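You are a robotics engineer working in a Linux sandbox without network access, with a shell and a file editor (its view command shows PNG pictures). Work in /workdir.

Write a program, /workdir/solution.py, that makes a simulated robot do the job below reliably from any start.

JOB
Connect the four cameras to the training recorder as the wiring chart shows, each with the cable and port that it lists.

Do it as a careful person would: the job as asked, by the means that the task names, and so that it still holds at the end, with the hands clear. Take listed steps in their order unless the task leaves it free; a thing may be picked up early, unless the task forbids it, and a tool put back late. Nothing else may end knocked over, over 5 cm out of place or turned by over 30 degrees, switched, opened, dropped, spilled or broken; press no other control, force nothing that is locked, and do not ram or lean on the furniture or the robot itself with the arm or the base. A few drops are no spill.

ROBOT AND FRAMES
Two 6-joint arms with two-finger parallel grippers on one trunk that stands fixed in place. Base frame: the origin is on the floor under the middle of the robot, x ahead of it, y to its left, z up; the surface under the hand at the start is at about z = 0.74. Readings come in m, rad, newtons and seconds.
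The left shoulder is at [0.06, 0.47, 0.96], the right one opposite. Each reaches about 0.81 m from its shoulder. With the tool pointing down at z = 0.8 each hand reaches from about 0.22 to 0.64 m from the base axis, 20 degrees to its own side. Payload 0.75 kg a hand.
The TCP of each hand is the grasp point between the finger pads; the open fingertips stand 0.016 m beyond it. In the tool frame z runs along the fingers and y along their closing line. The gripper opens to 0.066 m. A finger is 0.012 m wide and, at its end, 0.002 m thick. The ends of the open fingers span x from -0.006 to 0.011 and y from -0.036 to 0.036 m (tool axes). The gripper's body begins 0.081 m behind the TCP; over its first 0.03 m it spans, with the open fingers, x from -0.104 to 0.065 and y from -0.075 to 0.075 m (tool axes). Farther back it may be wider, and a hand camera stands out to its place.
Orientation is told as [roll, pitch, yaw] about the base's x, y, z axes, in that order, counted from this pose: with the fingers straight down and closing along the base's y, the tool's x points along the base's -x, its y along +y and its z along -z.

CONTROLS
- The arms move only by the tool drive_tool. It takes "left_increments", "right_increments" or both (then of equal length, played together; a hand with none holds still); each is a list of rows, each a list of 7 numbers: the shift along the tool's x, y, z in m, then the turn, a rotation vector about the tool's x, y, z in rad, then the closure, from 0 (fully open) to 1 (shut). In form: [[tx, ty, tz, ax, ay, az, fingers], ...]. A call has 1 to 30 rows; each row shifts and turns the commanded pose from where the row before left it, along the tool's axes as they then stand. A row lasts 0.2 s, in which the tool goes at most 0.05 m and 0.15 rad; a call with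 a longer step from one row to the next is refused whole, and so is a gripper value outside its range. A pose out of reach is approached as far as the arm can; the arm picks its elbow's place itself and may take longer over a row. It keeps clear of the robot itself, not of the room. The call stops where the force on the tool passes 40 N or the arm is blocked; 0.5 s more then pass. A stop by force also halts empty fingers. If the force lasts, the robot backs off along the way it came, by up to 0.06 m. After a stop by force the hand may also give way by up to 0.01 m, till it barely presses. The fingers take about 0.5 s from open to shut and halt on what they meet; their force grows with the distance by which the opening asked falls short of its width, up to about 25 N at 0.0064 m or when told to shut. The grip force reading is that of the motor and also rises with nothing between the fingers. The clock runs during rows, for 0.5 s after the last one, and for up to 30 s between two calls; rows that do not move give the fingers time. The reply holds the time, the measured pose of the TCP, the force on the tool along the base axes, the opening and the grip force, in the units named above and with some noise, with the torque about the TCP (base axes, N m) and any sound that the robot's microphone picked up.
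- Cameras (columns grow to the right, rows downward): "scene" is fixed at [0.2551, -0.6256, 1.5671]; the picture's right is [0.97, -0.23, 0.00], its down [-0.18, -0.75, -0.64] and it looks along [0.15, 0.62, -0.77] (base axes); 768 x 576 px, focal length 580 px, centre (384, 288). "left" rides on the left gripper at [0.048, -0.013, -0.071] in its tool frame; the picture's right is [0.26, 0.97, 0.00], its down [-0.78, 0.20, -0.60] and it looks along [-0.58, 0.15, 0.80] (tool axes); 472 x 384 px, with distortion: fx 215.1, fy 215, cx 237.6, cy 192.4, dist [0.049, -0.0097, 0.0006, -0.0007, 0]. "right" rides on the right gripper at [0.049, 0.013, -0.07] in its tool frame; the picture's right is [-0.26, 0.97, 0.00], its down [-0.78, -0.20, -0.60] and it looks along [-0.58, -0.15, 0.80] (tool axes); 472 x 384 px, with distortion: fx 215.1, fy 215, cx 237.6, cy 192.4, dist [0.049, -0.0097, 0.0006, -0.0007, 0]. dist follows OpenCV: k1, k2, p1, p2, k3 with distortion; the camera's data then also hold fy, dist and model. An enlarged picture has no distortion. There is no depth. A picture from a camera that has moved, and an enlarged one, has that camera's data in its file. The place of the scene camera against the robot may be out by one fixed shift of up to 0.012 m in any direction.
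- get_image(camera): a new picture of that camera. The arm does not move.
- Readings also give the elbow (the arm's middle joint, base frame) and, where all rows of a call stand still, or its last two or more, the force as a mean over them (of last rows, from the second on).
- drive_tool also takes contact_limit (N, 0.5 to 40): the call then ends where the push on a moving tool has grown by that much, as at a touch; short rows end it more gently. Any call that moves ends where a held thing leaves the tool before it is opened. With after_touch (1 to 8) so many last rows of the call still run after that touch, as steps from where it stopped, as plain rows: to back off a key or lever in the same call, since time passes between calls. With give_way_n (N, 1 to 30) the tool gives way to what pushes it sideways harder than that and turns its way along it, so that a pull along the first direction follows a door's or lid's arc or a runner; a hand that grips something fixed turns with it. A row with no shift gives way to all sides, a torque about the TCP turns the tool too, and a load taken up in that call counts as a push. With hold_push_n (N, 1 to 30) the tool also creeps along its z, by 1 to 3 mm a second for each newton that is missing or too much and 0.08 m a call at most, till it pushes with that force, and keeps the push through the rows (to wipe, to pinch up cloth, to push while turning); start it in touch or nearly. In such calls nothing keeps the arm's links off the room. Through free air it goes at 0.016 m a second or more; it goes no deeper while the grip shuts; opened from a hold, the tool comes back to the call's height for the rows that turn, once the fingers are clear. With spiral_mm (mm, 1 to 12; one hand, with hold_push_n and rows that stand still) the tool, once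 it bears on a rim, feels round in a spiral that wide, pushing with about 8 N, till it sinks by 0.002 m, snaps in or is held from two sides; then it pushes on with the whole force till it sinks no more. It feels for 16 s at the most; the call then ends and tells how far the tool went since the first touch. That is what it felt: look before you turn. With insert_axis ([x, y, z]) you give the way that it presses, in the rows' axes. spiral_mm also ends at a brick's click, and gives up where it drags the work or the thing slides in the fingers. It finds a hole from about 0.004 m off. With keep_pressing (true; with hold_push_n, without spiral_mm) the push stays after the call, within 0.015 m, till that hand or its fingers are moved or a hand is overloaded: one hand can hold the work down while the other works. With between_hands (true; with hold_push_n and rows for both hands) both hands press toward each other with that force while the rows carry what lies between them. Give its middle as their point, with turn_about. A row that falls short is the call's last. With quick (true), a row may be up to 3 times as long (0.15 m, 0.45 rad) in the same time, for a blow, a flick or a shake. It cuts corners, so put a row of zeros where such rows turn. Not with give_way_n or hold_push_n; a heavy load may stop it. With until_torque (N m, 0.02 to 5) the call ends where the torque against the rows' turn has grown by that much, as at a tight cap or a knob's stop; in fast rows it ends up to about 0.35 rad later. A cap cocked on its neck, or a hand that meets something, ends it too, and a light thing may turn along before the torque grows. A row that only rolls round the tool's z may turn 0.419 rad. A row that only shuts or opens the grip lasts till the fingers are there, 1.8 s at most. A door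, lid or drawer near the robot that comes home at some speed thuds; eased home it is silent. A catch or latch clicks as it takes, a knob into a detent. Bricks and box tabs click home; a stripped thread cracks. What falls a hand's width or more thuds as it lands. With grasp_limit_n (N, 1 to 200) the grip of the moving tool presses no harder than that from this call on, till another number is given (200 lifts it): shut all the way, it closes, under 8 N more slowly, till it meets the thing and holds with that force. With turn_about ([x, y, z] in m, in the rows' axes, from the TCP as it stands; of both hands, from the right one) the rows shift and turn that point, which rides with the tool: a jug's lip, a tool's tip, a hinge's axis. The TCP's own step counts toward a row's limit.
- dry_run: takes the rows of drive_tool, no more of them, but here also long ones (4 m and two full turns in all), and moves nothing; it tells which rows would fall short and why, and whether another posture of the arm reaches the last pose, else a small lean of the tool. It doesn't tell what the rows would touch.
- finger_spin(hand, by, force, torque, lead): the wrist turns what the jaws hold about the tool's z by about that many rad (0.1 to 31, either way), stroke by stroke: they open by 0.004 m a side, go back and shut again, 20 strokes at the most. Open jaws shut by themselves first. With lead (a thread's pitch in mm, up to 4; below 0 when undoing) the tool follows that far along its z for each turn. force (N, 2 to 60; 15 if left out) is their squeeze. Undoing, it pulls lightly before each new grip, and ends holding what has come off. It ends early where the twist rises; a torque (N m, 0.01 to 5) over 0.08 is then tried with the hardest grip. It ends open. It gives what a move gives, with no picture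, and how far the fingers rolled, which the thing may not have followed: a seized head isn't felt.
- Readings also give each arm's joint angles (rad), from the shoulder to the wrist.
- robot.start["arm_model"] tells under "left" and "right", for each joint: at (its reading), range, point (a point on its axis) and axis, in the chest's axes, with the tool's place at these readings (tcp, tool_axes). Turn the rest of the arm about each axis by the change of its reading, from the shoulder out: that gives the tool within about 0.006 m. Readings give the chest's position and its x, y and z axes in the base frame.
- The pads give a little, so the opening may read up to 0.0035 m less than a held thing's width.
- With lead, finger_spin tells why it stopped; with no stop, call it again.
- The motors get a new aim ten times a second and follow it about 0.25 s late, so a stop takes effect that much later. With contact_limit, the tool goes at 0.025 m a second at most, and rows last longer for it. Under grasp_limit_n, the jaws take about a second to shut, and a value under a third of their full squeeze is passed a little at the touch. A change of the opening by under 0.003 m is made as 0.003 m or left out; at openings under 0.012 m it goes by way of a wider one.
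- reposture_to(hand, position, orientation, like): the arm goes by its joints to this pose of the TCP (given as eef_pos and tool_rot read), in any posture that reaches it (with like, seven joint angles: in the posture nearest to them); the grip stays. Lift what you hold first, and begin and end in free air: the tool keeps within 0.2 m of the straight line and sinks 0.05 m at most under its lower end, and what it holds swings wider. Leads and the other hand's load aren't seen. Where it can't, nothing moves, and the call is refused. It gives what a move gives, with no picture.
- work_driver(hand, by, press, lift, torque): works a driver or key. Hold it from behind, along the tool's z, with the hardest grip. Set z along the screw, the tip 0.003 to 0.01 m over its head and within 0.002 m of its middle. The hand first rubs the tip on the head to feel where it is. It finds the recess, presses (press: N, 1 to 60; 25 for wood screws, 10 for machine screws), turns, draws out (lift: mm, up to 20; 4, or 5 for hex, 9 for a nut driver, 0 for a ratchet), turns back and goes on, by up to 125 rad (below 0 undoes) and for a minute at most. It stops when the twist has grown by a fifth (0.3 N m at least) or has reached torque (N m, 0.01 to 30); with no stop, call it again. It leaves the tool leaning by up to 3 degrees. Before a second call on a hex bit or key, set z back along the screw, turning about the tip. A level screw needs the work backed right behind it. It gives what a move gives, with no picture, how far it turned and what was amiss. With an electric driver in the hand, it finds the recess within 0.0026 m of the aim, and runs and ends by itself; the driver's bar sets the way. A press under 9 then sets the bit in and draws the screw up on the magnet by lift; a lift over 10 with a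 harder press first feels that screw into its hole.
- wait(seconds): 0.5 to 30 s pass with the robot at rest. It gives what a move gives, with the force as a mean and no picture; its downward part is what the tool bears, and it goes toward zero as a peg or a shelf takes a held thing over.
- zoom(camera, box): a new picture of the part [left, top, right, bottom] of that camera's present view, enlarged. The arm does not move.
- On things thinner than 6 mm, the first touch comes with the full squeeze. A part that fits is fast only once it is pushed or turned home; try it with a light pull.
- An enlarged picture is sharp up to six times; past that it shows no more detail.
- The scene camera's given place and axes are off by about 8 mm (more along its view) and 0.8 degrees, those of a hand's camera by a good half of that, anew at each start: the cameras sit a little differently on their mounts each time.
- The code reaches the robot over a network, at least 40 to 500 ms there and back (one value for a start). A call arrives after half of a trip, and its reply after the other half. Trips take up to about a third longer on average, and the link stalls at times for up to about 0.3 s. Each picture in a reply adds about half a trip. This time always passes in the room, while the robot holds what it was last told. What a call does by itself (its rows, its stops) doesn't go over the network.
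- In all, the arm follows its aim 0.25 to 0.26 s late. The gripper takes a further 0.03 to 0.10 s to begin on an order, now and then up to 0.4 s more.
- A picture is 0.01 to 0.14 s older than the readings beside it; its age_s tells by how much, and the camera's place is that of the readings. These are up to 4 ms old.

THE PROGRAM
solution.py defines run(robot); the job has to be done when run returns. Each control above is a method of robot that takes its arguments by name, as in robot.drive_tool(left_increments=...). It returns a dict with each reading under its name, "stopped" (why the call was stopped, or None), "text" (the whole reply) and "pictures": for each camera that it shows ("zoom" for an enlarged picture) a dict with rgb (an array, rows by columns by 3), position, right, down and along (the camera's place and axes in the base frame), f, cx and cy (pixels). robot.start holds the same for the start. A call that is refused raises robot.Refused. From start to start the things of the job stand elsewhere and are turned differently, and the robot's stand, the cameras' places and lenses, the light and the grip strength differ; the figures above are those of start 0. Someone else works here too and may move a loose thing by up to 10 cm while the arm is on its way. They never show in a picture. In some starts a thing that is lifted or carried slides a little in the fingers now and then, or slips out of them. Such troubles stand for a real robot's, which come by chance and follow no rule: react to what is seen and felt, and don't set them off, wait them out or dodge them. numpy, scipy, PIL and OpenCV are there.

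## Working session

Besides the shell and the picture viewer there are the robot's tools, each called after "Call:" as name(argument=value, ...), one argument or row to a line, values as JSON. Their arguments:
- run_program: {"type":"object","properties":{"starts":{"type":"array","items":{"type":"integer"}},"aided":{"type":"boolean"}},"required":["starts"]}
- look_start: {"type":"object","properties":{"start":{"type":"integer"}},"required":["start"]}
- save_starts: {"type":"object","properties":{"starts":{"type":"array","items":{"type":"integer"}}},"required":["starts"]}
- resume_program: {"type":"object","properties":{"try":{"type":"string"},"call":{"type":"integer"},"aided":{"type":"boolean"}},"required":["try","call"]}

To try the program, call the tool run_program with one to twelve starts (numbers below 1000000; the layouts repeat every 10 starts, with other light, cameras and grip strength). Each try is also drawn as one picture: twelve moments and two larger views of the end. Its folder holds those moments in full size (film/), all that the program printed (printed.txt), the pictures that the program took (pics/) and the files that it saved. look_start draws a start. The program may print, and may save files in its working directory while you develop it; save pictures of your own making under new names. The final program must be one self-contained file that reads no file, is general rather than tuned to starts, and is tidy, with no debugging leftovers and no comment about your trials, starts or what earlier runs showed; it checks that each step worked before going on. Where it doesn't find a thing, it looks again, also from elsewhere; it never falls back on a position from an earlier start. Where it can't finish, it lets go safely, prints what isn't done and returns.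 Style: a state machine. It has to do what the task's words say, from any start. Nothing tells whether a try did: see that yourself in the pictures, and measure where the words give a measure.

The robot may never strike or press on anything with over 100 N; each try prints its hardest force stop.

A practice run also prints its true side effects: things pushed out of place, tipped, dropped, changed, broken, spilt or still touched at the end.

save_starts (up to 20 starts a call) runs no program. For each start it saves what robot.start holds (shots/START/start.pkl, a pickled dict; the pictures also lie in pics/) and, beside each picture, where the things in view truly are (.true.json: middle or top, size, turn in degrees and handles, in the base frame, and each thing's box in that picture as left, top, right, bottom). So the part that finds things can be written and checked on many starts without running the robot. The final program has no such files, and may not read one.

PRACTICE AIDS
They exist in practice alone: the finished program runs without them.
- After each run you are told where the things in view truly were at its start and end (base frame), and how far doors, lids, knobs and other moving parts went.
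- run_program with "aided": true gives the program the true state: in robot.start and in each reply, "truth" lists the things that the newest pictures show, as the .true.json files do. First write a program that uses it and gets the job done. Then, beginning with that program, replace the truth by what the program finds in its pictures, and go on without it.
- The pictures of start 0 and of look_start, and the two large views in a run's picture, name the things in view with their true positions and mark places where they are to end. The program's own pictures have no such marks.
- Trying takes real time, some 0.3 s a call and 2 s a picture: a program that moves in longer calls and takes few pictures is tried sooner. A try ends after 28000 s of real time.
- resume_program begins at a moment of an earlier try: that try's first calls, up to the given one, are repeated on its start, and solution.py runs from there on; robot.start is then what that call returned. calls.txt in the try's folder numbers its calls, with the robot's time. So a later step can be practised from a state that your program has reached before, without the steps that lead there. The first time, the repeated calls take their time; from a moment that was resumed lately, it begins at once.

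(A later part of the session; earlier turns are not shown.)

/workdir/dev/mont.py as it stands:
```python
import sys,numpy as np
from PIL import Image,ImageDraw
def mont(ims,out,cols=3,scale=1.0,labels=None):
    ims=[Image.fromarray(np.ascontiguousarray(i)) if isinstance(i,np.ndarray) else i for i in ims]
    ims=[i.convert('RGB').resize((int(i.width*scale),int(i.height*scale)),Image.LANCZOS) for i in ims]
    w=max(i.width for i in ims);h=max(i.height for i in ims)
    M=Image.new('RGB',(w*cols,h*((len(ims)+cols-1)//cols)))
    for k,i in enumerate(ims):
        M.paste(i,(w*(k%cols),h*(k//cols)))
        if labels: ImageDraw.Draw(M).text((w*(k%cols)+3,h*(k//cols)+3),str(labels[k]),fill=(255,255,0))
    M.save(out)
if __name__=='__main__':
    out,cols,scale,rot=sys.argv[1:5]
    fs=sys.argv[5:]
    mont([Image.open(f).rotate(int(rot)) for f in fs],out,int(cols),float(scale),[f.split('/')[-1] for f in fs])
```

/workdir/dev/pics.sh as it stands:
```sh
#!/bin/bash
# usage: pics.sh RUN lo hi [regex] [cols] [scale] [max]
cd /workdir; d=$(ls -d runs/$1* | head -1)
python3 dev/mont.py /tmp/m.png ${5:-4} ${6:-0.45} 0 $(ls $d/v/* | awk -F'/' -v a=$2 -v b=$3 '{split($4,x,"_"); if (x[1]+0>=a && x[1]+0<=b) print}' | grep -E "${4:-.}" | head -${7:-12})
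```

```bash
cd /workdir; sed -n 420,700p src/60_job.py
```

```text
            hand.glide(pick.plug @ tool, 3 * MM)
            hand.relax()
            dbg('down again', np.round(hand.pose.step_to(pick.plug @ tool) * 1e3, 1))  #D
        if grip.roll:
            hand.follow([pick.plug @ grip.placed(BOOT_WIDTH - 3 * MM, back, pick.cable.roll)], -Z * 3, rest=0)
        hand.pinch()
        self.held = grip.held @ Pose(X * back) @ rolled(np.round((pick.cable.roll - grip.roll) / (90 * DEG)) * 90 * DEG)
        return self.lift

    def lift(self):
        """Raise the plug, out from under the stand first, and see how it is held."""
        hand = self.hand
        dbg('width', hand.width)  #D
        if hand.width < 7 * MM:
            return self.let_go
        self.pick.socket.begun = True
        out = X * max(0, STAND_X + 0.03 - (hand.pose @ self.held)(NOSE_TIP)[0])
        hand.move([hand.pose.shifted(out * share + Z * up) for share, up in ((0.5, 0.006), (1, 0.012), (1, 0.025))])
        seen = self.fit_held(hand.look((hand.pose @ self.held)(-X * 8 * MM), 4), 0.45)
        self.tries_left = 4
        if not self.pick.final:
            return self.lay_down
        return self.carry if seen and self.well_held() else self.regrip

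    def regrip(self):
        """Set the plug down and take it anew. One that a twisted cable would roll over stays lightly pinched
        and pressed on the bench while the fingers slide over it."""
        pick, hand = self.pick, self.hand
        pick.regrips_left -= 1
        if pick.regrips_left < 0 or hand.width < BOOT_HEIGHT or (hand.width > BOOT_WIDTH + MM and pick.cable.twisted):
            return self.lay_down
        say('regrip')  #D
        place, reached = self.set_down(nearby_places(pick, self.views), [(hand, pick.final)])
        if not reached:
            return self.let_go
        pick.plug, pick.grip = level(np.r_[(hand.pose @ self.held).t[:2], LYING_Z], place.heading), pick.final
        if not pick.cable.twisted:
            self.open_gently()
            hand.open_to(FULL_OPENING, 0)
            return self.grasp
        hand.pinch(LIGHT_PINCH)
        hand.follow(hand.pose.line_to((pick.plug @ pick.grip.tool).shifted(-Z * MM), 2 * MM, 0.06), -Z * 6, rest=2)
        dbg('slid', np.round(hand.pose.step_to(pick.plug @ pick.grip.tool) / np.repeat([MM, DEG], 3), 1), hand.width)  #D
        hand.relax()
        hand.pinch()
        self.held = pick.grip.held
        return self.lift

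    def lay_down(self):
        """Put the plug where it is easier to take, for this hand or the other."""
        place, _ = self.set_down(resting_places(self.pick, self.views), next_takers(self.pick, self.hands))
        self.pick.cable.laid.append(place.t)
        return self.let_go

    def give_up(self):
        """This hand does not get the plug in as it holds it now."""
        say('give up')  #D
        self.pick.socket.setbacks[self.hand.side] += 1
        return self.lay_down

    def let_go(self):
        """Leave the plug; a way that has left it where it was will not be the first choice again."""
        say('let go')  #D
        self.pick.cable.tried.append((self.pick.origin, self.pick.tail))
        self.leave()
        return self.survey

    # ------------------------------------------------------------ plugging in

    def carry(self):
        hand = self.hand
        self.target = self.pick.socket.pose
        if hand.go(at_socket(self.target, self.held, -0.04, 0, 0.01), CARRY_Z):
            return self.align
        return self.give_up

    def align(self):
        """Close in on the socket, low and a little to its side so that the camera sees both it and the plug."""
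        hand, socket = self.hand, self.pick.socket
        self.tries_left -= 1
        for gap, aside in ((26, 6), (11, 4)):
            if not hand.glide(self.aimed(-gap, -aside * hand.sign, -3)):
                return self.give_up
            view = hand.look(((hand.pose @ self.held).t + self.target.t) / 2, 3.4)
            if hand.width < 7 * MM:
                return self.let_go
            if gap > 20 and not self.fit_held(view, 0.55):
                return self.give_up
            if gap > 20 and not self.well_held():
                return self.regrip
            plug = view.tool @ self.held
            hidden = view.fingers | grow(view.mask(plug(NOSE), plug(BOOT)) | view.coloured & (view.saturation > 0.3), 3)
            places = match_sockets(view, self.target, socket.framed, hidden, [(gap / 2 + 2) * MM] * 2)
            fit = fit_edges(view, socket_model(socket.framed, hidden), places[0][1],
                            [8 * MM] * 3 + [0.015] * 3, (6, 4, 3, 2)) if places else Fit(self.target)
            dbg('socket', places and round(places[0][0], 2), fit.count, round(fit.share, 2), fmt(fit.pose), 'tip', np.round((fit.pose.inverse @ plug)(NOSE_TIP) * 1e3, 1))  #D
            shot(view, 'align', plug, socket=fit.pose)  #D
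            if fit.share > 0.6:
                self.note_sockets(view, {socket: fit.pose}, 0.4 * MM, 10 * DEG)
                self.target = Pose(self.sights[-1].pose.t, socket.pose.R)
            elif gap > 20:
                return self.align if self.tries_left > 0 else self.give_up
        return self.enter

    def enter(self):
        """Touch the face just above the socket, and wag the tip down over it until it slips in."""
        hand = self.hand
        hand.heard, self.face_depth = '', 0.0
        hand.move([self.aimed(-8, 0, 6.5), self.aimed(-5.5, 0, 5.5), self.aimed(-3, 0, 4.5)])
        trace = [self.tip]  #D
        if hand.follow([self.aimed(-0.5, 0, 4), self.aimed(1.2, 0, 3.5)], rest=0) is None:
            return self.withdraw
        trace += [self.tip]  #D
        self.push([self.aimed(1.2, 0, 3.5)], 2.5)
        trace += [self.tip]  #D
        self.face_depth = np.clip(self.tip[0], -1.5, 2.8)
        for goal in (-0.3, -0.3, -1.3, 1.2):
            depth, aside, up = self.tip
            if depth > self.face_depth + (1.8 if up < 2.5 else 4):
                break
            self.push([self.aimed(self.face_depth + 1.2 * share, aside * (1 - share), up + (goal - up) * share)
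                       @ Pose(R=turn(Z * wag)) for share, wag in zip(np.linspace(0.1, 1, 10), WAGGING)],
                      2.5, np.clip(goal - up, -0.5, 0.5))
            trace += [self.tip]  #D
        dbg('enter', *np.round(trace, 1))  #D
        return self.seat

    def seat(self):
        """Push straight on until the latch is heard or the plug is all the way in; hard only where it is well in."""
        def limit():
            return np.clip(3 * self.depth, 8, 30) if self.depth < full + 0.5 else 16 * (self.depth < full + 9)

        full = SEATED_DEPTH / MM
        if self.shove(1, limit, lambda: self.snapped):
            self.shove(1, lambda: 13, lambda: self.depth > full - 0.8)
        elif self.depth < full - 0.8 or np.abs(self.tip[1:]).max() > 2.5:
            return self.withdraw
        depth, aside, up = self.tip
        self.push([self.aimed(depth + step, aside, up) for step in (1, 2)], 8)
        dbg('pressed', np.round(self.tip, 1))  #D
        self.hand.relax()
        return self.release

    def withdraw(self):
        """Draw the plug back for another try. One that sticks in the socket is let go and looked at."""
        hand = self.hand
        say('not home', np.round(self.tip, 1))  #D
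        shot(hand.look(self.target.t, 4), 'stuck', hand.pose @ self.held, socket=self.target)  #D
        if not self.shove(-1, lambda: 30, lambda: self.depth < 2):
            self.tries_left -= 1
            return self.seat if self.tries_left > 0 else self.release
        hand.follow(hand.pose.line_to(self.aimed(-12, *self.tip[1:]), 4 * MM, 0.1), rest=3)
        if hand.width < BOOT_HEIGHT - MM:
            return self.release
        return self.align if self.tries_left > 0 else self.give_up

    def release(self):
        hand = self.hand
        say('home', self.pick.socket.name, np.round(self.tip, 1), 'face', round(self.face_depth, 1))  #D
        hand.open_to(0.024)
        hand.follow(hand.pose.line_to(backed(hand.pose, 0.03), 0.01, 0.1) + [backed(hand.pose, 0.05), backed(hand.pose, 0.07)])
        hand.open_to(FULL_OPENING)
        return self.verify

    def verify(self):
        """See how the plug stands in its socket."""
        socket = self.pick.socket
        plug = standing_plug(self.hand.look(socket.pose(BOOT_MIDDLE), 2.8), socket)
        if not plug: say('not seen')  #D
        socket.filled, socket.proud = self.snapped or bool(plug), bool(plug) and socket.gap_to(plug) > MOST_GAP
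        if socket.filled:
            socket.cable.laid, socket.cable.roll = [], 0.0
        return self.press_home if socket.proud and self.picks_left > 0 else self.survey

    def press_home(self):
        """Pinch a plug that stands proud of its socket, to push it in."""
        socket = next(socket for socket in self.sockets if socket.proud)
        say('proud', socket.name)  #D
        self.picks_left, self.tries_left, socket.filled = self.picks_left - 5, 3, False
        self.note_obstacles()
        ways, socket.filled, socket.proud = inserters(socket, self.hands), True, False
        if not ways:
            return self.survey
        hand, grip = min(ways, key=ways.get)
        self.use(hand).open_to(FULL_OPENING, 0)
        plug = hand.go(backed(socket.pose @ grip.tool, 0.05)) and standing_plug(hand.look(socket.pose(BOOT_MIDDLE), 2.8), socket)
        if not plug or socket.gap_to(plug) < MOST_GAP:
            return self.survey
        plug, socket.filled = Pose(plug.t, socket.pose.R), False
        self.pick = Pick(Sighting(socket.cable, plug, [], 0), socket, hand, grip, plug, 0, 0, grip)
        self.target, self.held, self.face_depth, hand.heard = plug @ Pose(X * socket.gap_to(plug)), grip.held, 0.0, ''
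        hand.open_to(0.026)
        for distance in (0.015, 0):
            hand.place(backed(plug @ grip.tool, distance), 1.5 * MM, 2)
        hand.pinch()
        return self.seat

    # ------------------------------------------------------------ ending

    def check_stand(self):
        """Look back along the foot of the stand for a loop of cable that leans on it."""
        self.note_obstacles()
        for hand in sorted(self.hands, key=lambda hand: hand is not self.hand):
            point = STAND_FOOT + Y * 0.16 * hand.sign
            poses = (hand.vantage(point, distance, slope * DEG, heading * DEG)
                     for heading, distance, slope in product((180, 160, -160, 140, -140), (0.24, 0.2), (68, 60)))
            self.use(hand).open_to(FULL_OPENING, 0)
            if not any(hand.go(pose) for pose in islice((pose for pose in poses if hand.can(pose, 0.012)), 4)):
                continue
            view = hand.look(point, 1.1)
            shot(view, 'back')  #D
            for cable in self.cables:
                apex = leaning_point(view, cable)
                if apex is not None:
                    self.leaning = cable, apex
                    return self.tuck if self.tucks_left > 0 else self.inspect
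        self.leaning = None
        return self.inspect

    def tuck(self):
        """Draw a leaning loop off the stand by one of its legs, and let it back, low, into the gap underneath."""
        (cable, apex), self.tucks_left = self.leaning, self.tucks_left - 1
        hand = self.hands[int(apex[1] < 0)]
        view = self.look_down(hand, np.array([STAND_X + 0.08, apex[1], TABLE_Z]))
        ways = leg_pinches(view, cable, hand, apex) if view else []
        if not ways:
            return self.check_stand
        _, spot, grip = min(ways, key=lambda way: way[0])
        say('tuck', cable.name, fmt(spot), grip.name)  #D
        shot(view, 'tuck', spot)  #D
        cable.tried.append((spot.t, None))
        pinched = self.pinch_cable(cable, spot, grip)
        if pinched:
            spot, tool = pinched
            away = spot.R[:, 0] * np.sign(spot.R[0, 0])
            dipped = Pose(spot.t + Z * 2 * MM, turn(np.cross(away, Z) * 10 * DEG)) @ tool.shifted(-spot.t)
            hand.relax()
            for backs in ((0.01, 0.02, 0.03, 0.04), np.arange(0.035, -0.001, -0.005)):
                hand.move(list(takewhile(lambda pose: hand.can(pose, 0), (dipped.shifted(away * back) for back in backs))) or [hand.pose])
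        self.leave()
        return self.check_stand

    def inspect(self):
        """See that every plug still stands in its socket, all the way in."""
        plugs, begun = {}, [socket for socket in self.sockets if socket.begun]
        for socket in sorted(begun, key=lambda s: -s.pose.t[1] * self.hand.sign):
            hand = self.hands[int(socket.pose.t[1] < 0)]
            for pose in islice(hand.close_vantages(socket.pose.t), 0, 12, 3):
                if not plugs.get(socket) and self.use(hand).go(pose):
                    hand.open_to(FULL_OPENING)
                    view = hand.look(socket.pose(BOOT_MIDDLE), 2.0)
                    shot(view, 'inspect', socket.pose)  #D
                    plugs = {other: plugs.get(other) or standing_plug(view, other) for other in begun}
        for socket in begun:
            socket.filled = bool(plugs.get(socket))
            socket.proud = socket.filled and socket.gap_to(plugs[socket]) > MOST_GAP
            if not socket.filled: say('unplugged', socket.name)  #D
        if self.picks_left <= 0:
            return self.finish
        if any(socket.proud for socket in begun):
            return self.press_home
        return self.survey if any(cable.open_sockets for cable in self.cables) else self.finish

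    def finish(self):
        for hand in self.hands:
            self.park(hand)
        if len(self.cables) < CABLE_COUNT:
            print(f'Not done: only {len(self.cables)} rows of the chart could be read.')
        for socket in self.sockets:
            if socket.proud or not socket.filled:
                print(f'Not done: {socket.name} is not connected.')
        if self.leaning:
            print(f'Not done: the {self.leaning[0].name} cable may still lean on the stand.')


def run(robot):
    Job(robot).run()
```

```bash
cd /workdir; cat src/40_models.py
```

```text
# ---------------------------------------------------------------- the fingers as seen

TIP_FRONT, TIP_BACK, TIP_Z = -2 * MM, 8 * MM, 16 * MM


def finger_corners(side, width, length):
    """A finger's wedge (tool frame): inner front, inner back, outer back and outer
    front corner at its end, then the same that far up."""
    end = np.array([[TIP_FRONT, 0, TIP_Z], [TIP_BACK, 0, TIP_Z],
                    [TIP_BACK, 1.8 * MM, TIP_Z], [TIP_FRONT, 1.8 * MM, TIP_Z]])
    flare = np.array([[-0.331, 0.091, -1], [0.209, 0.091, -1], [0.209, 0.431, -1], [-0.331, 0.431, -1]])
    return (np.vstack([end, end + flare * length]) + Y * width / 2) * [1, side, 1]


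def finger_model(width):
    def model(view, tool):
        lines = []
        for side in (1, -1):
            c = finger_corners(side, width, 22 * MM)
            lines += [(c[0], c[4], -X - side * Y), (c[0], c[1], Z - side * Y), (c[2], c[6], X + side * Y)]
        points, normals, _ = straight_edges(view, tool, lines, np.zeros_like(view.fingers))
        return [Edges(points, normals, 80 * np.log(view.grey + 10), 10)]
    return model


# ---------------------------------------------------------------- plugs

# A plug's frame lies where its boot meets its clear nose: x to the nose, z to the latch.
BOOT_LENGTH, BOOT_WIDTH, BOOT_HEIGHT = 23.3 * MM, 13.85 * MM, 11 * MM
NOSE_LENGTH, CONE_LENGTH = 13.5 * MM, 10 * MM
CONE_END, BOOT_MIDDLE, NOSE_TIP = -X * (BOOT_LENGTH + CONE_LENGTH), -X * BOOT_LENGTH / 2, X * NOSE_LENGTH
LYING_Z = TABLE_Z + BOOT_HEIGHT / 2
VIVID = 0.27


def plug_solids():
    """Corner points of the boot, the cone behind it, the nose and a stub of cable."""
    signs = np.array([[a, b, c] for a in (1, -1) for b in (1, -1) for c in (1, -1)])
    arc = np.linspace(0, np.pi / 2, 5)
    octant = np.array([[np.cos(e) * np.cos(a), np.cos(e) * np.sin(a), np.sin(e)] for e in arc for a in arc])
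    corner = np.array([BOOT_LENGTH, BOOT_WIDTH, BOOT_HEIGHT]) / 2 + (octant - 1) * 2 * MM
    boot = (corner[None] * signs[:, None]).reshape(-1, 3) - X * BOOT_LENGTH / 2
    nose = np.vstack([np.c_[np.full(4, x), signs[:4, 1:] * (np.array([5.87, 4.03]) - cut) * MM]
                      for x, cut in ((0, 0), (NOSE_LENGTH - 0.9 * MM, 0), (NOSE_LENGTH, 0.9))])
    circle = np.linspace(0, 2 * np.pi, 24, endpoint=False)

    def round_part(*rings):
        return np.vstack([np.c_[np.full(24, x), r * np.cos(circle), r * np.sin(circle)] for x, r in rings])

    end = -BOOT_LENGTH - CONE_LENGTH
    return (boot, round_part((-BOOT_LENGTH, 4.78 * MM), (end, 3.4 * MM)), nose,
            round_part((end, 2.7 * MM), (end - 6 * MM, 2.7 * MM)))


BOOT, CONE, NOSE, STUB = plug_solids()
FEELER, BENDS = lattice(np.arange(-24, 0, 2), [-1.5, 0, 1.5], [0]) * MM, np.arange(-40, 41, 4) * DEG
FEELERS = np.array([FEELER @ turn(Z * bend).T for bend in BENDS])


def pitched(angle):
    """A plug's turn about the middle of its boot, nose down."""
    return Pose(BOOT_MIDDLE, turn(Y * angle)) @ Pose(-BOOT_MIDDLE)


def rolled(angle):
    """A plug's turn about its own length."""
    return Pose(R=turn(X * angle))


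def rise_for(roll):
    """How much higher a plug lies for being rolled."""
    return -rolled(roll)(BOOT)[:, 2].min() - BOOT_HEIGHT / 2


def roll_of(plug):
    """How far a plug is rolled from lying flat."""
    return half_wrap(np.arctan2(plug.R[2, 1], plug.R[2, 2]))


def silhouette(view, pose, solid, spacing=3.5):
    """Points around a convex solid's outline, with their outward picture normals."""
    pixels = view.project(pose(solid))
    first = cv2.convexHull(np.float32(pixels), clockwise=False, returnPoints=False)[:, 0]
    second = np.roll(first, -1)
    sides = pixels[second] - pixels[first]
    lengths = np.linalg.norm(sides, axis=1) + 1e-9
    starts = np.r_[0, np.cumsum(lengths)]
    marks = np.arange(0, starts[-1], max(spacing, starts[-1] / 200))
    k = np.searchsorted(starts, marks, 'right') - 1
    share = ((marks - starts[k]) / lengths[k])[:, None]
    return solid[first[k]] * (1 - share) + solid[second[k]] * share, unit(sides[k])[:, ::-1] * [1, -1]


def plug_model(cable, hidden, with_nose=True):
    def model(view, pose):
        tint = -np.real(view.chroma * np.exp(-1j * cable.hue))
        boot, cone, nose, stub = (view.mask(pose(solid)) for solid in (BOOT, CONE, NOSE, STUB))
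        from_behind = pose.inverse(view.camera.t)[0] < 0
        parts = [(BOOT, cone if from_behind else cone | nose, tint, 4), (CONE, boot | stub, tint, 4)]
        if with_nose:
            parts.append((NOSE, boot | view.fingers, view.grey, 2.5))
        groups = []
        for solid, others, image, least in parts:
            points, normals = silhouette(view, pose, solid)
            pixels = view.project(pose(points))
            seen = view.inside(pixels) & (view.read(grow(others | hidden, 2), pixels, 1) < 0.5)
            groups.append(Edges(points[seen], normals[seen], image, least, either_way=solid is NOSE))
        return groups
    return model


def plug_evidence(view, cable):
    """1 where the cable's colour shows, -1 where it does not, less where something may hide it."""
    evidence = np.where(cable.pixels(view), 1.0, np.where(view.coloured, -0.3, -1.0))
    return np.float32(np.where(view.fingers, 0, evidence))


def match_plug(view, evidence, pose, shift):
    """Slide the plug's outline over the evidence by up to shift (m): the best score
    (1 is perfect) and the pose there."""
    scale = view.scale(pose.t)
    shrink = min(1.0, 1500 / scale)
    solids = [view.project(pose(solid)) * shrink for solid in (BOOT, CONE, STUB, NOSE)]
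    rim, slide = max(2, int(3 * MM * scale * shrink)), int(shift * scale * shrink) + 1
    corner = np.floor(np.vstack(solids).min(0)) - rim
    size = np.int32(np.vstack(solids).max(0) - corner) + rim + 2
    if size.max() > 400:
        return -1.0, pose
    masks = []
    for pixels in solids:
        masks.append(np.zeros(size[::-1], np.uint8))
        cv2.fillConvexPoly(masks[-1], cv2.convexHull(np.int32((pixels - corner) * 16)), 1, shift=4)
    boot, cone, stub, nose = (mask > 0 for mask in masks)
    body = boot | cone | stub
    if pose.inverse(view.camera.t)[0] > 0:
        body &= ~nose
    around = (grow(boot | cone, rim) | nose) & ~body & ~grow(stub, 1)
    template = np.float32(body / max(body.sum(), 1) - around / max(around.sum(), 1)) / 2
    warp = np.c_[np.eye(2) * shrink, slide - corner]
    window = cv2.warpAffine(evidence, warp, tuple(map(int, size + 2 * slide)))
    _, score, _, best = cv2.minMaxLoc(cv2.matchTemplate(window, template, cv2.TM_CCORR))
    return score, pose.shifted(view.camera.R[:, :2] @ (np.array(best) - slide) / (shrink * scale))


def best_heading(view, evidence, middle, headings, shift):
    """The score and pose of the lying plug that best matches around a boot's middle."""
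    score, pose = max((match_plug(view, evidence, level(middle, heading) @ Pose(X * BOOT_LENGTH / 2), shift)
                       for heading in headings), key=lambda match: match[0])
    return score, Pose(view.hit(view.project(pose.t), middle, Z), pose.R)


def trace_cable(view, evidence, plug, length):
    """Poses on the cable behind a lying plug, a centimetre apart and facing the way to the plug.
    The trace passes under other cables, and keeps off the way it has come."""
    poses, sure = [plug @ Pose(CONE_END)], 1
    while len(poses) <= min(length, sure + 4):
        points = poses[-1](FEELERS)
        found = view.read(evidence, view.project(points), -1)
        if len(poses) > 6:
            found = np.where(cKDTree([pose.t for pose in poses[:-4]]).query(points)[0] < 5 * MM, np.minimum(found, 0), found)
        scores = found.mean(1) - 0.2 * np.abs(BENDS)
        if scores.max() < -0.6:
            break
        poses.append(poses[-1] @ level([0, 0, 0], BENDS[scores.argmax()]) @ Pose(-X * 0.01))
        sure = len(poses) if scores.max() > 0.1 else sure
    return poses[:sure]


def find_cable(view, cable, spot, reach):
    """The pose of a stretch of cable within reach to either side of a spot, or None."""
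    evidence, stretch = plug_evidence(view, cable), (FEELER + X * 0.013) * [1, 1.5, 1]
    ways = [(spot @ level(Y * aside, bend), 10 * abs(aside) + 0.2 * abs(bend))
            for aside in np.arange(-reach, reach, 0.7 * MM) for bend in np.arange(-24, 25, 6) * DEG]
    score, way = max(((view.read(evidence, view.project(way(stretch)), -1).mean() - doubt, way)
                      for way, doubt in ways), key=lambda match: match[0])
    return way if score > 0.3 else None


def find_plugs(view, cable):
    """The lying plugs of a cable, as (score, pose)."""
    evidence = plug_evidence(view, cable)
    coloured = cv2.morphologyEx(np.uint8(evidence > 0), cv2.MORPH_CLOSE, np.ones((3, 3)))
    thickness = cv2.distanceTransform(coloured, cv2.DIST_L2, 5)
    peaks = np.argwhere((thickness > 2.5) & (thickness >= cv2.dilate(thickness, np.ones((7, 7)))))
    tried, plugs = [], []
    for row, column in sorted(peaks, key=lambda peak: -thickness[tuple(peak)]):
        middle = view.hit([column, row], Z * LYING_Z, Z)
        if not 4.2 * MM < thickness[row, column] / view.scale(middle) < 13 * MM or len(tried) > 9:
            continue
        saturation = np.median(view.saturation[max(row - 3, 0):row + 4, max(column - 3, 0):column + 4])
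        if saturation > VIVID and all(np.linalg.norm(middle - other) > 13 * MM for other in tried):
            tried.append(middle)
            _, rough = best_heading(view, evidence, middle, np.arange(0, 360, 20) * DEG, 7 * MM)
            for heading in (rough.heading, rough.heading + np.pi):
                score, pose = best_heading(view, evidence, rough(BOOT_MIDDLE), heading + np.arange(-12, 13, 4) * DEG, 5 * MM)
                plugs.append((score - 0.04 * (5 - len(trace_cable(view, evidence, pose, 4))), pose))
    plugs.sort(key=lambda plug: -plug[0])
    return [(score, pose) for k, (score, pose) in enumerate(plugs) if score > 0.5
            and all(np.linalg.norm(pose(BOOT_MIDDLE) - other(BOOT_MIDDLE)) > 12 * MM for _, other in plugs[:k])]


def fit_plug(view, cable, rough, shift, span, earlier=None):
    """Measure a loose plug within shift (m) and span (degrees) of a rough pose. It may be rolled, or rest on cables;
    an earlier measurement of it is one more guess."""
    def fitted(pose):
        return fit_edges(view, model, pose, [0.01] * 3 + [0.2, 0.08, 0.2], (10, 7, 5, 3, 2, 2))

    evidence, model, best = plug_evidence(view, cable), plug_model(cable, view.fingers), Fit(rough)
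    for rise, pitch in ((0, 0), (7, 0), (7, 0.25), (7, -0.25), (16, 0), (16, 0.3), (28, 0), (-7, 0)):
        middle = view.hit(view.project(rough(BOOT_MIDDLE)), rough.t + Z * rise * MM, Z)
        score, pose = best_heading(view, evidence, middle, rough.heading + np.arange(-span, span + 1, 4) * DEG, shift)
        for roll in (0, 35, -35, 80) if score > 0.45 else ():
            fit = fitted(pose @ pitched(pitch) @ rolled(roll * DEG))
            best = fit if fit.count > 1.07 * best.count else best
        if best.share > 0.7:
            break
    if earlier and np.linalg.norm(earlier.t - rough.t) < 0.06:
        score, pose = match_plug(view, evidence, earlier, max(shift, 0.01))
        best = max([best] + [fitted(pose)] * (score > 0.45), key=lambda fit: fit.count)
    return best


# ---------------------------------------------------------------- sockets

# A socket's frame lies in the middle of its mouth: x into it, z up.
HOLE, RIM, FRAME = np.array([12.9, 9.05]) * MM, 0.84 * MM, np.array([19.7, 18.15]) * MM
SOCKET_Z = TABLE_Z + 32 * MM


def rectangle(size, way=1):
    """The sides of a rectangle around a socket, as lines that face outward (way 1) or inward."""
    w, h = size / 2
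    corners = np.array([[0, w, h], [0, -w, h], [0, -w, -h], [0, w, -h]])
    return [(corners[i], corners[(i + 1) % 4], way * out) for i, out in enumerate((Z, -Y, -Z, Y))]


def socket_model(framed, hidden):
    def model(view, pose):
        points, normals, scale = straight_edges(view, pose, rectangle(HOLE + RIM), hidden)
        groups = [Edges(points, normals, view.grey, 2, twin=scale * RIM / 2)]
        if framed:
            points, normals, _ = straight_edges(view, pose, rectangle(FRAME, -1), hidden)
            groups.append(Edges(points, normals, view.grey, 4))
        return groups
    return model


def face_picture(view, pose, ys, zs, image=None, outside=0.0):
    """The face around a socket seen squarely; rows run down through zs, columns through ys."""
    y, z = np.meshgrid(ys, zs)
    pixels = view.project(pose(np.stack([0 * y, y, z], -1)))
    return view.read(view.grey if image is None else image, pixels, outside)


def masked_match(image, seen, template):
    """Normalised correlation over the seen pixels alone, and the share of the template that they cover."""
    def total(a, b):
        return cv2.matchTemplate(np.float32(a), np.float32(b), cv2.TM_CCORR).astype(float)

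    image, ones = (image - image[seen].mean()) * seen if seen.any() else image * 0, np.ones_like(template)
    count = np.maximum(total(seen, ones), 1)
    a, b = total(image, ones), total(seen, template)
    spread = (total(image ** 2, ones) - a ** 2 / count + 4 * count) * (total(seen, template ** 2) - b ** 2 / count)
    match = (total(image, template) - a * b / count) / np.sqrt(np.maximum(spread, 1e-3))
    return match, count / template.size


def match_sockets(view, pose, framed, hidden, reach, pitch=0.3 * MM):
    """Slide a socket's pattern over the face by up to reach (sideways, up and down):
    the places where it matches as (score, pose), the best first."""
    half = int(12 * MM / pitch)
    ys, zs = (np.arange(half + int(r / pitch), -half - int(r / pitch) - 1, -1) * pitch for r in reach)
    y, z = np.abs(np.meshgrid(*[np.arange(-half, half + 1) * pitch] * 2))

    def within(size):
        return (y < size[0] / 2) & (z < size[1] / 2)

    template = (within(FRAME) | (not framed)) - 0.5 * within(HOLE + 2 * RIM) - 0.5 * within(HOLE)
    match, cover = masked_match(face_picture(view, pose, ys, zs),
                                face_picture(view, pose, ys, zs, hidden, 1) < 0.01, template)
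    score = np.float32(match * np.minimum(cover / 0.4, 1))
    peaks = np.argwhere((score > 0.55) & (score >= cv2.dilate(score, np.ones((half, half)))))
    places = [(score[r, c], pose @ Pose([0, ys[c + half], zs[r + half]])) for r, c in peaks]
    return sorted(places, key=lambda place: -place[0])


# ---------------------------------------------------------------- writing

def lettering(ink, rows, columns):
    """The letters whose middles lie within those rows and columns of an ink picture, cut out and
    brought to a standard size; None if there are none or some may be hidden (not a number)."""
    unknown, zone = np.isnan(ink), np.s_[rows[0]:rows[1], columns[0]:columns[1]]
    if unknown[zone].mean() > 0.5:
        return None
    ground, peak = np.nanpercentile(ink[zone], [40, 98])
    if peak - ground < 25:
        return None
    ink = np.clip(np.nan_to_num((ink - ground) / (peak - ground)), 0, 1)
    _, labels, boxes, middles = cv2.connectedComponentsWithStats(np.uint8(ink > 0.5))
    height = rows[1] - rows[0]
    chosen = [k for k in range(1, len(boxes)) if boxes[k, 3] > 0.4 * height
              and rows[0] < middles[k, 1] < rows[1] and columns[0] < middles[k, 0] < columns[1]]
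    if not chosen:
        return None
    letters = np.isin(labels, chosen)
    x, y, w, h = cv2.boundingRect(np.uint8(letters))
    surroundings = np.pad(unknown, ((1, 1), (h // 3, h // 3)))[y:y + h + 2, x:x + w + 2 * (h // 3)]
    if h > 1.5 * height or surroundings.any() or min(x, y, ink.shape[1] - x - w, ink.shape[0] - y - h) == 0:
        return None
    cut = cv2.resize((ink * grow(letters, 1))[y:y + h, x:x + w], (64, 24), interpolation=cv2.INTER_AREA)
    cut = cv2.GaussianBlur(cut, (0, 0), 1.2).ravel()
    return unit(cut - cut.mean())


def socket_mark(view, pose, framed):
    """The number under a recorder's port, or the name over a camera's."""
    ys, zs = np.arange(120, -120, -1) * 0.4 * MM, (np.arange(40, -40, -1) * 0.4 + (-20 if framed else 25)) * MM
    face = face_picture(view, pose, ys, zs, np.where(view.fingers, np.nan, view.grey), np.nan)
    if framed:
        return lettering(face[14:], (6, 46), (95, 145))
    return lettering(255 - face, (15, 65), (15, 225))


def chart_rows(view):
    """The chart's rows as (camera's name, cable's hue, port's number), found by their coloured
    bars, and the angles by which those seem to slant."""
    wall, marks = Pose(view.camera.t + X * 0.4), np.arange(420, -420, -1) * MM
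    channels = [face_picture(view, wall, marks, marks, np.where(view.fingers, np.nan, view.rgb[..., k]), np.nan)
                for k in range(3)]
    rgb = np.dstack(channels)
    colour = np.nan_to_num(np.ptp(rgb / np.nanmedian(rgb / rgb.mean(2, keepdims=True), (0, 1)), axis=2))
    strong = np.uint8(colour > 0.25 * np.nanmedian(rgb.max(2)))
    rows, slants = [], []
    for outline in cv2.findContours(cv2.morphologyEx(strong, cv2.MORPH_CLOSE, np.ones((1, 21))),
                                    cv2.RETR_LIST, cv2.CHAIN_APPROX_SIMPLE)[0]:
        middle, (length, height), angle = cv2.minAreaRect(outline)
        if length < height:
            length, height, angle = height, length, angle - 90
        if length < 80 or not 3.5 < length / height < 10 or cv2.contourArea(outline) < 0.65 * length * height:
            continue
        slants.append(half_wrap(angle * DEG))
        axes = turn(Z * slants[-1])[:2, :2] * [length / 160, height / 28]
        strip = cv2.warpAffine(rgb, np.c_[axes, middle - axes @ [220, 32]], (440, 64),
                               flags=cv2.INTER_LINEAR | cv2.WARP_INVERSE_MAP, borderValue=(np.nan,) * 3)
        paper = np.nanpercentile(strip[:, 305:330], 75, axis=(0, 1))
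        ink = 255 - 255 * strip.max(2) / paper.max()
        name, number = lettering(ink[:, :138], (16, 48), (25, 135)), lettering(ink[:, 302:], (14, 50), (10, 90))
        if name is not None and number is not None:
            rows.append((name, np.angle(np.nanmean(chroma(strip[20:44, 145:295] / paper))), number))
    return rows, slants
```

```bash
cd /workdir; ls runs | tail -5; ls runs/058* | head; python3 dev/brief.py 058 850 1000 2>&1 | cut -c1-220 | tail -60
```

```text
055_start173
055_start179
056_start146
057_start146
058_start179
calls.txt
dbg.txt
film
film.png
log.pkl
pics
printed.txt
solution.py
v
== 058_start179
856 tug Pp R 12 (-30,-25,12) [.207 -.039] 76. w.0036 >(37.6.6.)
878 Pp L (21,0,0) d21 [.423 .013] 32 g l e HOME
934 Rp L (40,0,0) d40 [.251 .214] 164
937 tug Rp L 9 (8,0,12) [.155 .237] 12.
968 Rp L (40,0,-9) d40 [.236 .231] 136
972 Rp L (40,15,0) d40 [.191 .272] 148
975 tug Rp L 3 (25,0,0) [.176 .212] -172.
```

```bash
cd /workdir; cat src/50_hand.py; cat dev/lib.py; cat dev/xcommon.py | head -80
```

```text
# ---------------------------------------------------------------- hands and what they see

def zoom_box(picture, local, factor):
    """The box that enlarges a camera's view around a point given in its own axes."""
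    size = np.array(picture['rgb'].shape[1::-1])
    middle = local[:2] / max(local[2], 0.01) * picture['f'] + [picture['cx'], picture['cy']]
    corner = np.clip(middle - size / factor / 2, 0, size - size / factor)
    return [float(value) for value in (*corner, *(corner + size / factor))]


class Hand(Arm):
    """An arm with the camera that rides on its gripper."""

    def __init__(self, robot, side, readings):
        super().__init__(robot, side, readings)
        self.lens = robot.start['pictures'][side]
        self.mount = self.pose.inverse @ View(self.lens).camera
        self.offset, self.finger_share, self.tilt, self.white = Pose(), 0.6, np.zeros(3), np.ones(3)
        self.obstacles = [STAND]

    @property
    def eye(self):
        """Where the camera really is on the tool."""
        return Pose(R=turn(self.tilt)) @ self.mount @ self.offset

    def can(self, pose, gap=4 * MM, spare=0.0):
        """Whether the tool reaches the pose and stays clear of everything there.
        The robot itself keeps it off the stand, going by the readings."""
        q = self.posture(pose, spare)
        return (q is not None and clearance(self.obstacles, pose(GRIPPER)) > gap
                and clearance([STAND], self.chain.forward(q - self.bias)[0](GRIPPER)) > gap + 4 * MM)

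    def route(self, q, goal, height):
        """Poses that rise to that height or more, swing over and come down on the goal; None if there are none."""
        start = self.chain.forward(q)[0]
        lowest = max(height, min(start.t[2], goal.t[2]))
        floor = min(lowest, max(height, TABLE_Z + 0.1)) - 0.012
        for z in lowest + np.arange(0, 0.3, 0.025):
            up, over = (pose.shifted(Z * max(0, z - pose.t[2])) for pose in (start, goal))
            rise = start.line_to(up, 0.02, 0.1) if up.t[2] > start.t[2] else []
            fall = over.line_to(goal, 0.02, 0.1) if over.t[2] > goal.t[2] else []
            first, last = self.chain.track(q, rise), self.posture(over, -5 * MM)
            if first is None or last is None or rise and not self.can(up, -1, -5 * MM):
                continue
            way = self.chain.swing(first[-1], last)
            gap = min(0.02, *(clearance(self.obstacles, pose(LADEN_GRIPPER)) - 2 * MM for pose in (up, over)))
            if all(pose.t[2] > floor and clearance(self.obstacles, pose(LADEN_GRIPPER)) > gap for pose in way):
                return rise + way + fall
        return None

    def go(self, goal, height=0.0):
        """Travel to the goal, by way of an easy pose if need be; True if the tool got there."""
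        if not self.can(goal, 0, -5 * MM):
            dbg('no route: bad goal', fmt(goal))  #D
            return False
        way = self.route(self.joints, goal, height)
        for y, z in ((0.2, 0.86), (0.3, 0.92), (0.15, 1.0)):
            if way is None:
                via = tool_pose([0.35, y * self.sign, z])
                legs = self.route(self.joints, via, height), self.route(self.posture(via), goal, height)
                way = legs[0] + legs[1] if all(legs) else None
        if way is None: dbg('no route', fmt(self.pose), fmt(goal))  #D
        return way is not None and self.move(way) and self.pose.distance(goal)[0] < 0.02

    def look(self, point, factor):
        """An enlarged picture around a point, with the fingers marked in it."""
        box = zoom_box(self.lens, (self.pose @ self.eye).inverse(point), factor)
        view = View(self.robot.zoom(camera=self.side, box=box)['pictures']['zoom'], self.white)
        view.angles = self.angles_for(view.camera @ self.mount.inverse)
        view.tool = self.chain.forward(view.angles + self.bias)[0]
        view.camera = view.tool @ self.eye
        near, far = (view.mask(view.tool(finger_corners(side, self.width - 0.8 * MM, 55 * MM)))
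                     for side in (-self.sign, self.sign))
        view.near_finger, view.fingers = grow(near, 2), grow(near | far, 2)
        return view

    def vantage(self, point, distance, slope, heading=0.0, lean=0.0):
        """The tool's pose from which the camera sees a point just clear of the fingertips, along
        a line that rises by slope from straight down and leans toward the arm's own side."""
        tool = tool_pose(np.zeros(3), heading, slope - 13 * DEG)
        tool = tool.shifted(-tool_pose(point, heading, slope).R[:, 2] * distance - tool(self.mount.t))
        return Pose(point, turn(-X * self.sign * lean)) @ tool

    def close_vantages(self, point, wish=0):
        """Poses from which to look closely at a socket there, first those that face the wished way (degrees)."""
        ways = lattice([0.15, 0.18, 0.21], [48, 40, 32, 56], [0, 15, -15, 30, -30])
        for distance, slope, heading in sorted(ways, key=lambda way: np.abs(way - [0.15, 48, wish]) @ [30, 0.08, 0.08]):
            pose = self.vantage(point, distance, slope * DEG, heading * DEG)
            if self.can(pose, 0.012) and self.posture(pose)[4] > 0.25:
                yield pose

    def calibrate(self):
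        """Over the bare bench: find where the camera sits against the fingertips, and its tint.
        True if the fingers' outline fits well."""
        view = self.look(self.pose(Z * TIP_Z), 1.6)
        guesses = lattice([-7, 0, 7], [-7, 0, 7], [-14, -7, 0, 7, 14]) * MM @ view.camera.R.T
        best = max((fit_edges(view, finger_model(self.width), view.tool.shifted(guess), [8 * MM] * 3 + [0.4 * DEG] * 3,
                              (20, 14, 9, 5, 3, 2), view.tool) for guess in guesses), key=lambda fit: fit.share)
        dbg('fingers', best.count, round(best.share, 2))  #D
        if best.share > self.finger_share:
            self.offset, self.finger_share = self.mount.inverse @ best.pose.inverse @ view.camera, best.share
        bench = view.rgb[~view.fingers & (view.grey > 80) & (view.rgb.max(2) < 245) & (view.saturation < 0.3)]
        if len(bench) > 1000:
            self.white = self.white * np.median(bench / bench.mean(1, keepdims=True), 0)
        return best.share > 0.93


# ---------------------------------------------------------------- the things of the job

COLOUR_NAMES = {'red': 0, 'orange': 25, 'yellow': 55, 'green': 135, 'blue': 215, 'purple': 265, 'pink': 320}


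class Socket:
    """A socket that the chart names."""

    def __init__(self, name, mark, framed, cable):
        self.name, self.mark, self.framed, self.cable = name, mark, framed, cable
        self.pose, self.measured = None, False
        self.begun = self.filled = self.proud = False
        self.setbacks = {'left': 0, 'right': 0}

    def gap_to(self, plug):
        """How far a plug's boot stands off the socket."""
        return -self.pose.inverse(plug.t)[0]

    @property
    def boxes(self):
        """The device around the socket, and the plug in it."""
        pose = level(np.r_[self.pose.t[:2], SOCKET_Z], self.pose.heading)
        plug = [(pose, [-0.045, -0.007, -0.007], [0, 0.007, 0.006])] * self.filled
        if self.framed:
            return plug + [(pose, [0, -0.076, -1], [0.2, 0.076, 0.025])]
        return plug + [(pose, [0, -0.049, -1], [0.12, 0.049, 0.039]), (pose, [0.002, -0.04, 0], [0.12, 0.04, 0.09]),
                       (pose, [-0.008, -0.036, 0.06], [0.14, 0.036, 0.118])]


class Cable:
    """A row of the chart: a cable, known by its hue, and its two sockets."""

    def __init__(self, row, hues):
        camera, self.hue, port = row
        gaps = wrap(np.array(hues) - self.hue) / 2
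        self.hues = (gaps[gaps < -1e-6].max(initial=-35 * DEG), gaps[gaps > 1e-6].min(initial=35 * DEG))
        self.name = min(COLOUR_NAMES, key=lambda name: abs(wrap(COLOUR_NAMES[name] * DEG - self.hue)))
        self.sockets = [Socket(f"the {self.name} cable's camera", camera, False, self),
                        Socket(f"the {self.name} cable's recorder port", port, True, self)]
        self.roll, self.tried, self.laid = 0.0, [], []
        self.turn, self.lane = 0, None

    @property
    def open_sockets(self):
        return [socket for socket in self.sockets if socket.measured and not socket.filled]

    @property
    def twisted(self):
        """Whether its loose plug would roll over when let go."""
        return abs(self.roll) > 22 * DEG

    @property
    def seats(self):
        return [socket.pose for socket in self.sockets if socket.filled]

    def pixels(self, view):
        offset = np.angle(view.chroma * np.exp(-1j * self.hue))
        return view.coloured & (offset > self.hues[0]) & (offset < self.hues[1])


def identify_sockets(view, sockets, faces, reach):
    """Those of the sockets that show near the given faces, each known by its mark: {socket: pose}."""
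    found = {}
    for framed in {socket.framed for socket in sockets}:
        places = [place for face in faces for place in match_sockets(view, face, framed, view.fingers, reach, 0.6 * MM)]
        tried = []
        for score, pose in sorted(places, key=lambda place: -place[0]):
            pixel, scale = view.project(pose.t), view.scale(pose.t)
            if any(np.linalg.norm(pixel - other) < 8 * MM * scale for other in tried):
                continue
            tried.append(pixel)
            fit = fit_edges(view, socket_model(framed, view.fingers), pose, [0.04] * 3 + [0.06] * 3, (5, 4, 3, 3, 2, 2))
            if fit.share < 0.6:
                continue
            kin = [socket for socket in sockets if socket.framed == framed]
            mark = socket_mark(view, fit.pose, framed)
            if mark is not None:
                kin.sort(key=lambda socket: -(socket.mark @ mark))
                if kin[0].mark @ mark > max(0.6, kin[1].mark @ mark + 0.15):
                    found.setdefault(kin[0], fit.pose)
            elif score > 0.85 and not framed:
                for socket in kin:
                    if socket.pose and np.linalg.norm(socket.pose.t - fit.pose.t) < 0.045:
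                        found.setdefault(socket, fit.pose)
    return found


class Sight:
    """A socket's pose as a hand's camera saw it, and how far off (m, rad) that is likely to be."""

    def __init__(self, hand, view, socket, pose, shift, angle):
        self.hand, self.angles, self.socket, self.seen = hand, view.angles, socket, view.camera.inverse @ pose
        self.doubt = np.repeat([shift, angle], 3)

    @property
    def pose(self):
        return self.hand.chain.forward(self.angles + self.hand.bias)[0] @ self.hand.eye @ self.seen


def reconcile(hands, sights):
    """Find the joints' bias, the cameras' tilt and the sockets' poses that explain the sights best,
    given that all sockets are level, at one height, and face much the same way."""
    sockets = list(dict.fromkeys(sight.socket for sight in sights))
    count, first = len(sockets), 9 * len(hands)
    values = np.concatenate([np.r_[hand.bias, hand.tilt] for hand in hands]
                            + [np.r_[socket.pose.t[:2], socket.pose.heading] for socket in sockets])
    prior = block_diag(np.diag(np.tile([1 / 2.5] * 6 + [1 / 0.5] * 3, len(hands))),
                       np.kron(np.eye(count) - 1 / count, [0, 0, 1 / 0.7])) / DEG
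    for tolerance in (1000, 20, 6, 3, 2, 2):
        slopes, misses = [prior], [prior @ values]
        for sight in sights:
            h, s = 9 * hands.index(sight.hand), first + 3 * sockets.index(sight.socket)
            tool, J = sight.hand.chain.forward(sight.angles + sight.hand.bias)
            seen, slope = tool @ sight.hand.eye @ sight.seen, np.zeros((6, len(values)))
            slope[:, h:h + 6], slope[3:, h + 6:h + 9], slope[[0, 1, 5], [s, s + 1, s + 2]] = J, tool.R, -1
            slope[:3, h:h + 9] += np.cross(slope[3:, h:h + 9].T, seen.t - tool.t).T
            miss = np.r_[seen.t - [*values[s:s + 2], SOCKET_Z], turn_vector(seen.R @ turn(-Z * values[s + 2]))]
            weight = 1 / np.hypot(sight.doubt, miss / tolerance)
            slopes.append(slope * weight[:, None])
            misses.append(miss * weight)
        values = values - np.linalg.lstsq(np.vstack(slopes), np.concatenate(misses), rcond=None)[0]
        for hand, errors in zip(hands, values[:first].reshape(-1, 9)):
            hand.bias, hand.tilt = errors[:6], errors[6:]
    for socket, (x, y, heading) in zip(sockets, values[first:].reshape(-1, 3)):
        socket.pose = level([x, y, SOCKET_Z], heading)
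    dbg('reconciled', len(sights), 'rms', round(float(np.sqrt(np.mean(np.square(misses[1:])))), 2), 'last', np.round(miss / np.repeat([MM, DEG], 3), 1), np.round(np.r_[sight.hand.bias, sight.hand.tilt] / DEG, 1))  #D


import pickle,glob,sys,os,json
import numpy as np,cv2
np.set_printoptions(precision=1,suppress=True,linewidth=220)
src=''.join(open(f).read() for f in sorted(glob.glob('/workdir/src/*.py')))
exec(compile(src,'src','exec'),globals())
exec(open('/workdir/dev/xcommon.py').read(),globals())
sys.path.insert(0,'/workdir/dev')
from mont import mont
def load(run):
    d=glob.glob(f'/workdir/runs/{run}*')[0]
    return pickle.load(open(d+"/log.pkl","rb"))[:2]
def pic(reply,cam='zoom'):
    p=dict(reply['pictures'][cam])
    if isinstance(p['rgb'],bytes): p['rgb']=cv2.imdecode(np.frombuffer(p['rgb'],np.uint8),1)
    return p
def views(run):
    """(index, side, View with fingers/tool) for each zoom of a run; calibrations are redone."""
    start,log=load(run); rd=dict(start)
    class Rb:
        def zoom(s,camera,box): return {'pictures':{'zoom':pic(s.e[3])}}
    rb=Rb(); rb.start=start; H={s:Hand(rb,s,rd) for s in('left','right')}; done=set(); out=[]
    for i,e in enumerate(log):
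        if e[1]: continue
        if e[0]=='zoom' and e[2]['camera']!='scene':
            rb.e=e; h=H[e[2]['camera']]
            if h.side not in done:
                if h.calibrate(): done.add(h.side)
            out.append((i+1,h.side,(lambda h=h,e=e,r=dict(rd),o=h.offset,w=h.white:_look(rb,h,e,r,o,w))))
        elif e[0]!='dry_run': rd.update(e[3])
    return out,H
def _look(rb,h,e,r,o,w):
    rb.e=e; h.readings=r; h.offset,h.white=o,w
    return h.look(np.array([.4,0,.75]),2)
dbg=say=shot=checkpoint=lambda *a,**k:None
import io as _io
class _U(pickle.Unpickler):
    def persistent_load(s,n): return globals()[n]
def snap(run,idx=None):
    d=glob.glob(f'/workdir/runs/{run}*')[0]
    start,log,snaps=pickle.load(open(d+'/log.pkl','rb'))
    k=sorted(snaps)[0] if idx is None else idx
    return _U(_io.BytesIO(snaps[k][1])).load()
class Replay:
    """view(i): the View of call i with the calibration of the last snapshot before it; .job is that snapshot."""
    def __init__(s,run):
        s.dir=glob.glob(f'/workdir/runs/{run}*')[0]
        s.start,s.log,s.snaps=pickle.load(open(s.dir+'/log.pkl','rb'))
        s.lines=[(int(l[1:l.index(']')]),l[l.index(']')+1:].strip()) for l in open(s.dir+'/dbg.txt') if l.startswith('[')]
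        s.base=s.lines[0][0] if s.lines[0][1].startswith('-- survey') or s.lines[0][1].startswith('-- inspect') else 0
    def zoom(s,camera,box): return {'pictures':{'zoom':pic(s.e[3])}}
    def view(s,i):
        k=max(k for k in s.snaps if k<=i); s.job=_U(_io.BytesIO(s.snaps[k][1])).load()
        for h in s.job.hands:
            if isinstance(h.offset,np.ndarray): h.offset=Pose(h.offset)
        rd=s.job.hand.readings
        for e in s.log[k-s.base:i-s.base]:
            if e[0]!='zoom': rd.update(e[3])
        s.e=s.log[i-1-s.base]; s.hand=[h for h in s.job.hands if h.side==s.e[2]['camera']][0]; s.hand.robot=s
        return s.hand.look(np.array([.4,0,.75]),2)
    def cable(s,i):
        import re
        t=[t for n,t in s.lines if n<=i and re.match(r'## (pick|tug)|grasp',t)][-1]
        return [c for c in s.job.cables if c.name in t][0]
def unfmt(t):
    import re
    a,b=[np.array(x.split(),float) for x in re.findall(r'\[([^\]]*)\]',t)[-2:]]
    return Pose(a/1e3,Rotation.from_euler('ZYX',b,degrees=True).as_matrix())


def overlay(view,name,plugs=(),socket=None,S=1.5):
    im=cv2.resize(np.uint8(np.clip(view.rgb,0,255)),None,fx=S,fy=S,interpolation=cv2.INTER_CUBIC)
    px=lambda P:np.int32(((view.project(P)+0.5)*S-0.5)*16)
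    for plug in plugs:
        for s in(BOOT,CONE,NOSE): cv2.polylines(im,[cv2.convexHull(px(plug(s)))],True,(0,0,255),1,cv2.LINE_AA,4)
    if socket is not None:
        for sz in(HOLE,HOLE+2*RIM): cv2.polylines(im,[px(socket(np.array([l[0] for l in rectangle(sz)])))],True,(255,0,0),1,cv2.LINE_AA,4)
    cv2.imwrite(name+'.jpg',im[::-1,::-1,::-1])
def fmt(p): return f'{np.round(p.t*1e3,1)} ypr {np.round(Rotation.from_matrix(p.R).as_euler("ZYX",degrees=True),1)}'
```

```bash
cd /workdir; awk -F']' '{n=substr($1,2)+0; if(n>=915) print}' runs/058_start179/dbg.txt | cut -c1-230 | grep -v 'shove\|reconc' | head -70; dev/pics.sh 058 915 1000 'survey|hover|high|tug' 4 0.45 16
```

```text
[916] survey left 0 -0.11 []
[918] survey left -0.1 0 []
[920] survey left 0.08 0 []
[922] survey left 0 0.34 []
[924] survey left -0.1 0.25 [('red', 5.4, 0.251, 0.214, 164)]
[926] survey left 0 0.55 []
[929] survey right 0 -0.34 []
[931] survey right -0.1 -0.25 []
[933] survey right 0 -0.55 []
[933] hidden [('red', 0.18, -0.02), ('red', 0.24, 0.24), ('red', 0.25, 0.21)]
[933] -- approach t 1676 cpu 49
[934] ## pick the red cable's recorder port left (40, 0, 0) direct40 [0.251 0.214] 164 152.0
[936] hover [5.3]
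[937] high 34 0.31 [222.2 219.8 774.4] ypr [-169.2   -2.9   94.6]
[937] -- choose t 1686 cpu 51
[937] -- tug t 1686 cpu 51
[937] ## tug the red cable's recorder port left 9 (8, 0, 12) [0.155 0.237] [259.2 219.1 745.5] ypr [120.   0.   0.] 171.3
[942] -- let_go t 1701 cpu 51
[942] ## let go
[946] -- survey t 1708 cpu 51
[948] survey left 0 0.11 []
[950] survey left 0 -0.11 []
[952] survey left -0.1 0 []
[954] survey left 0.08 0 []
[956] survey left 0 0.34 []
[958] survey left -0.1 0.25 [('red', 5.4, 0.236, 0.231, 136)]
[960] survey left 0 0.55 []
[963] survey right 0 -0.34 []
[965] survey right -0.1 -0.25 []
[967] survey right 0 -0.55 []
[967] hidden [('red', 0.18, -0.02), ('red', 0.24, 0.23), ('red', 0.24, 0.24)]
[967] -- approach t 1741 cpu 54
[968] ## pick the red cable's recorder port left (40, 0, -9) direct40 [0.236 0.231] 136 154.2
[971] hover [5.6]
[972] high 27 0.29 [204.2 260.8 756.7] ypr [150.6  -1.4 -29. ]
[972] -- choose t 1752 cpu 56
[972] -- approach t 1752 cpu 56
[972] ## pick the red cable's recorder port left (40, 15, 0) direct40 [0.191 0.272] 148 158.4
[974] hover [5.3]
[975] high 34 0.29 [202.4 214.4 755.8] ypr [159.4  19.4  33.3]
[975] -- choose t 1758 cpu 57
[975] -- tug t 1758 cpu 58
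[975] ## tug the red cable's recorder port left 3 (25, 0, 0) [0.176 0.212] [224.1 195.2 745.5] ypr [-172.    0.    0.] 167.7
[979] -- let_go t 1765 cpu 58
[979] ## let go
[983] -- survey t 1771 cpu 58
[983] -- finish t 1771 cpu 58
```

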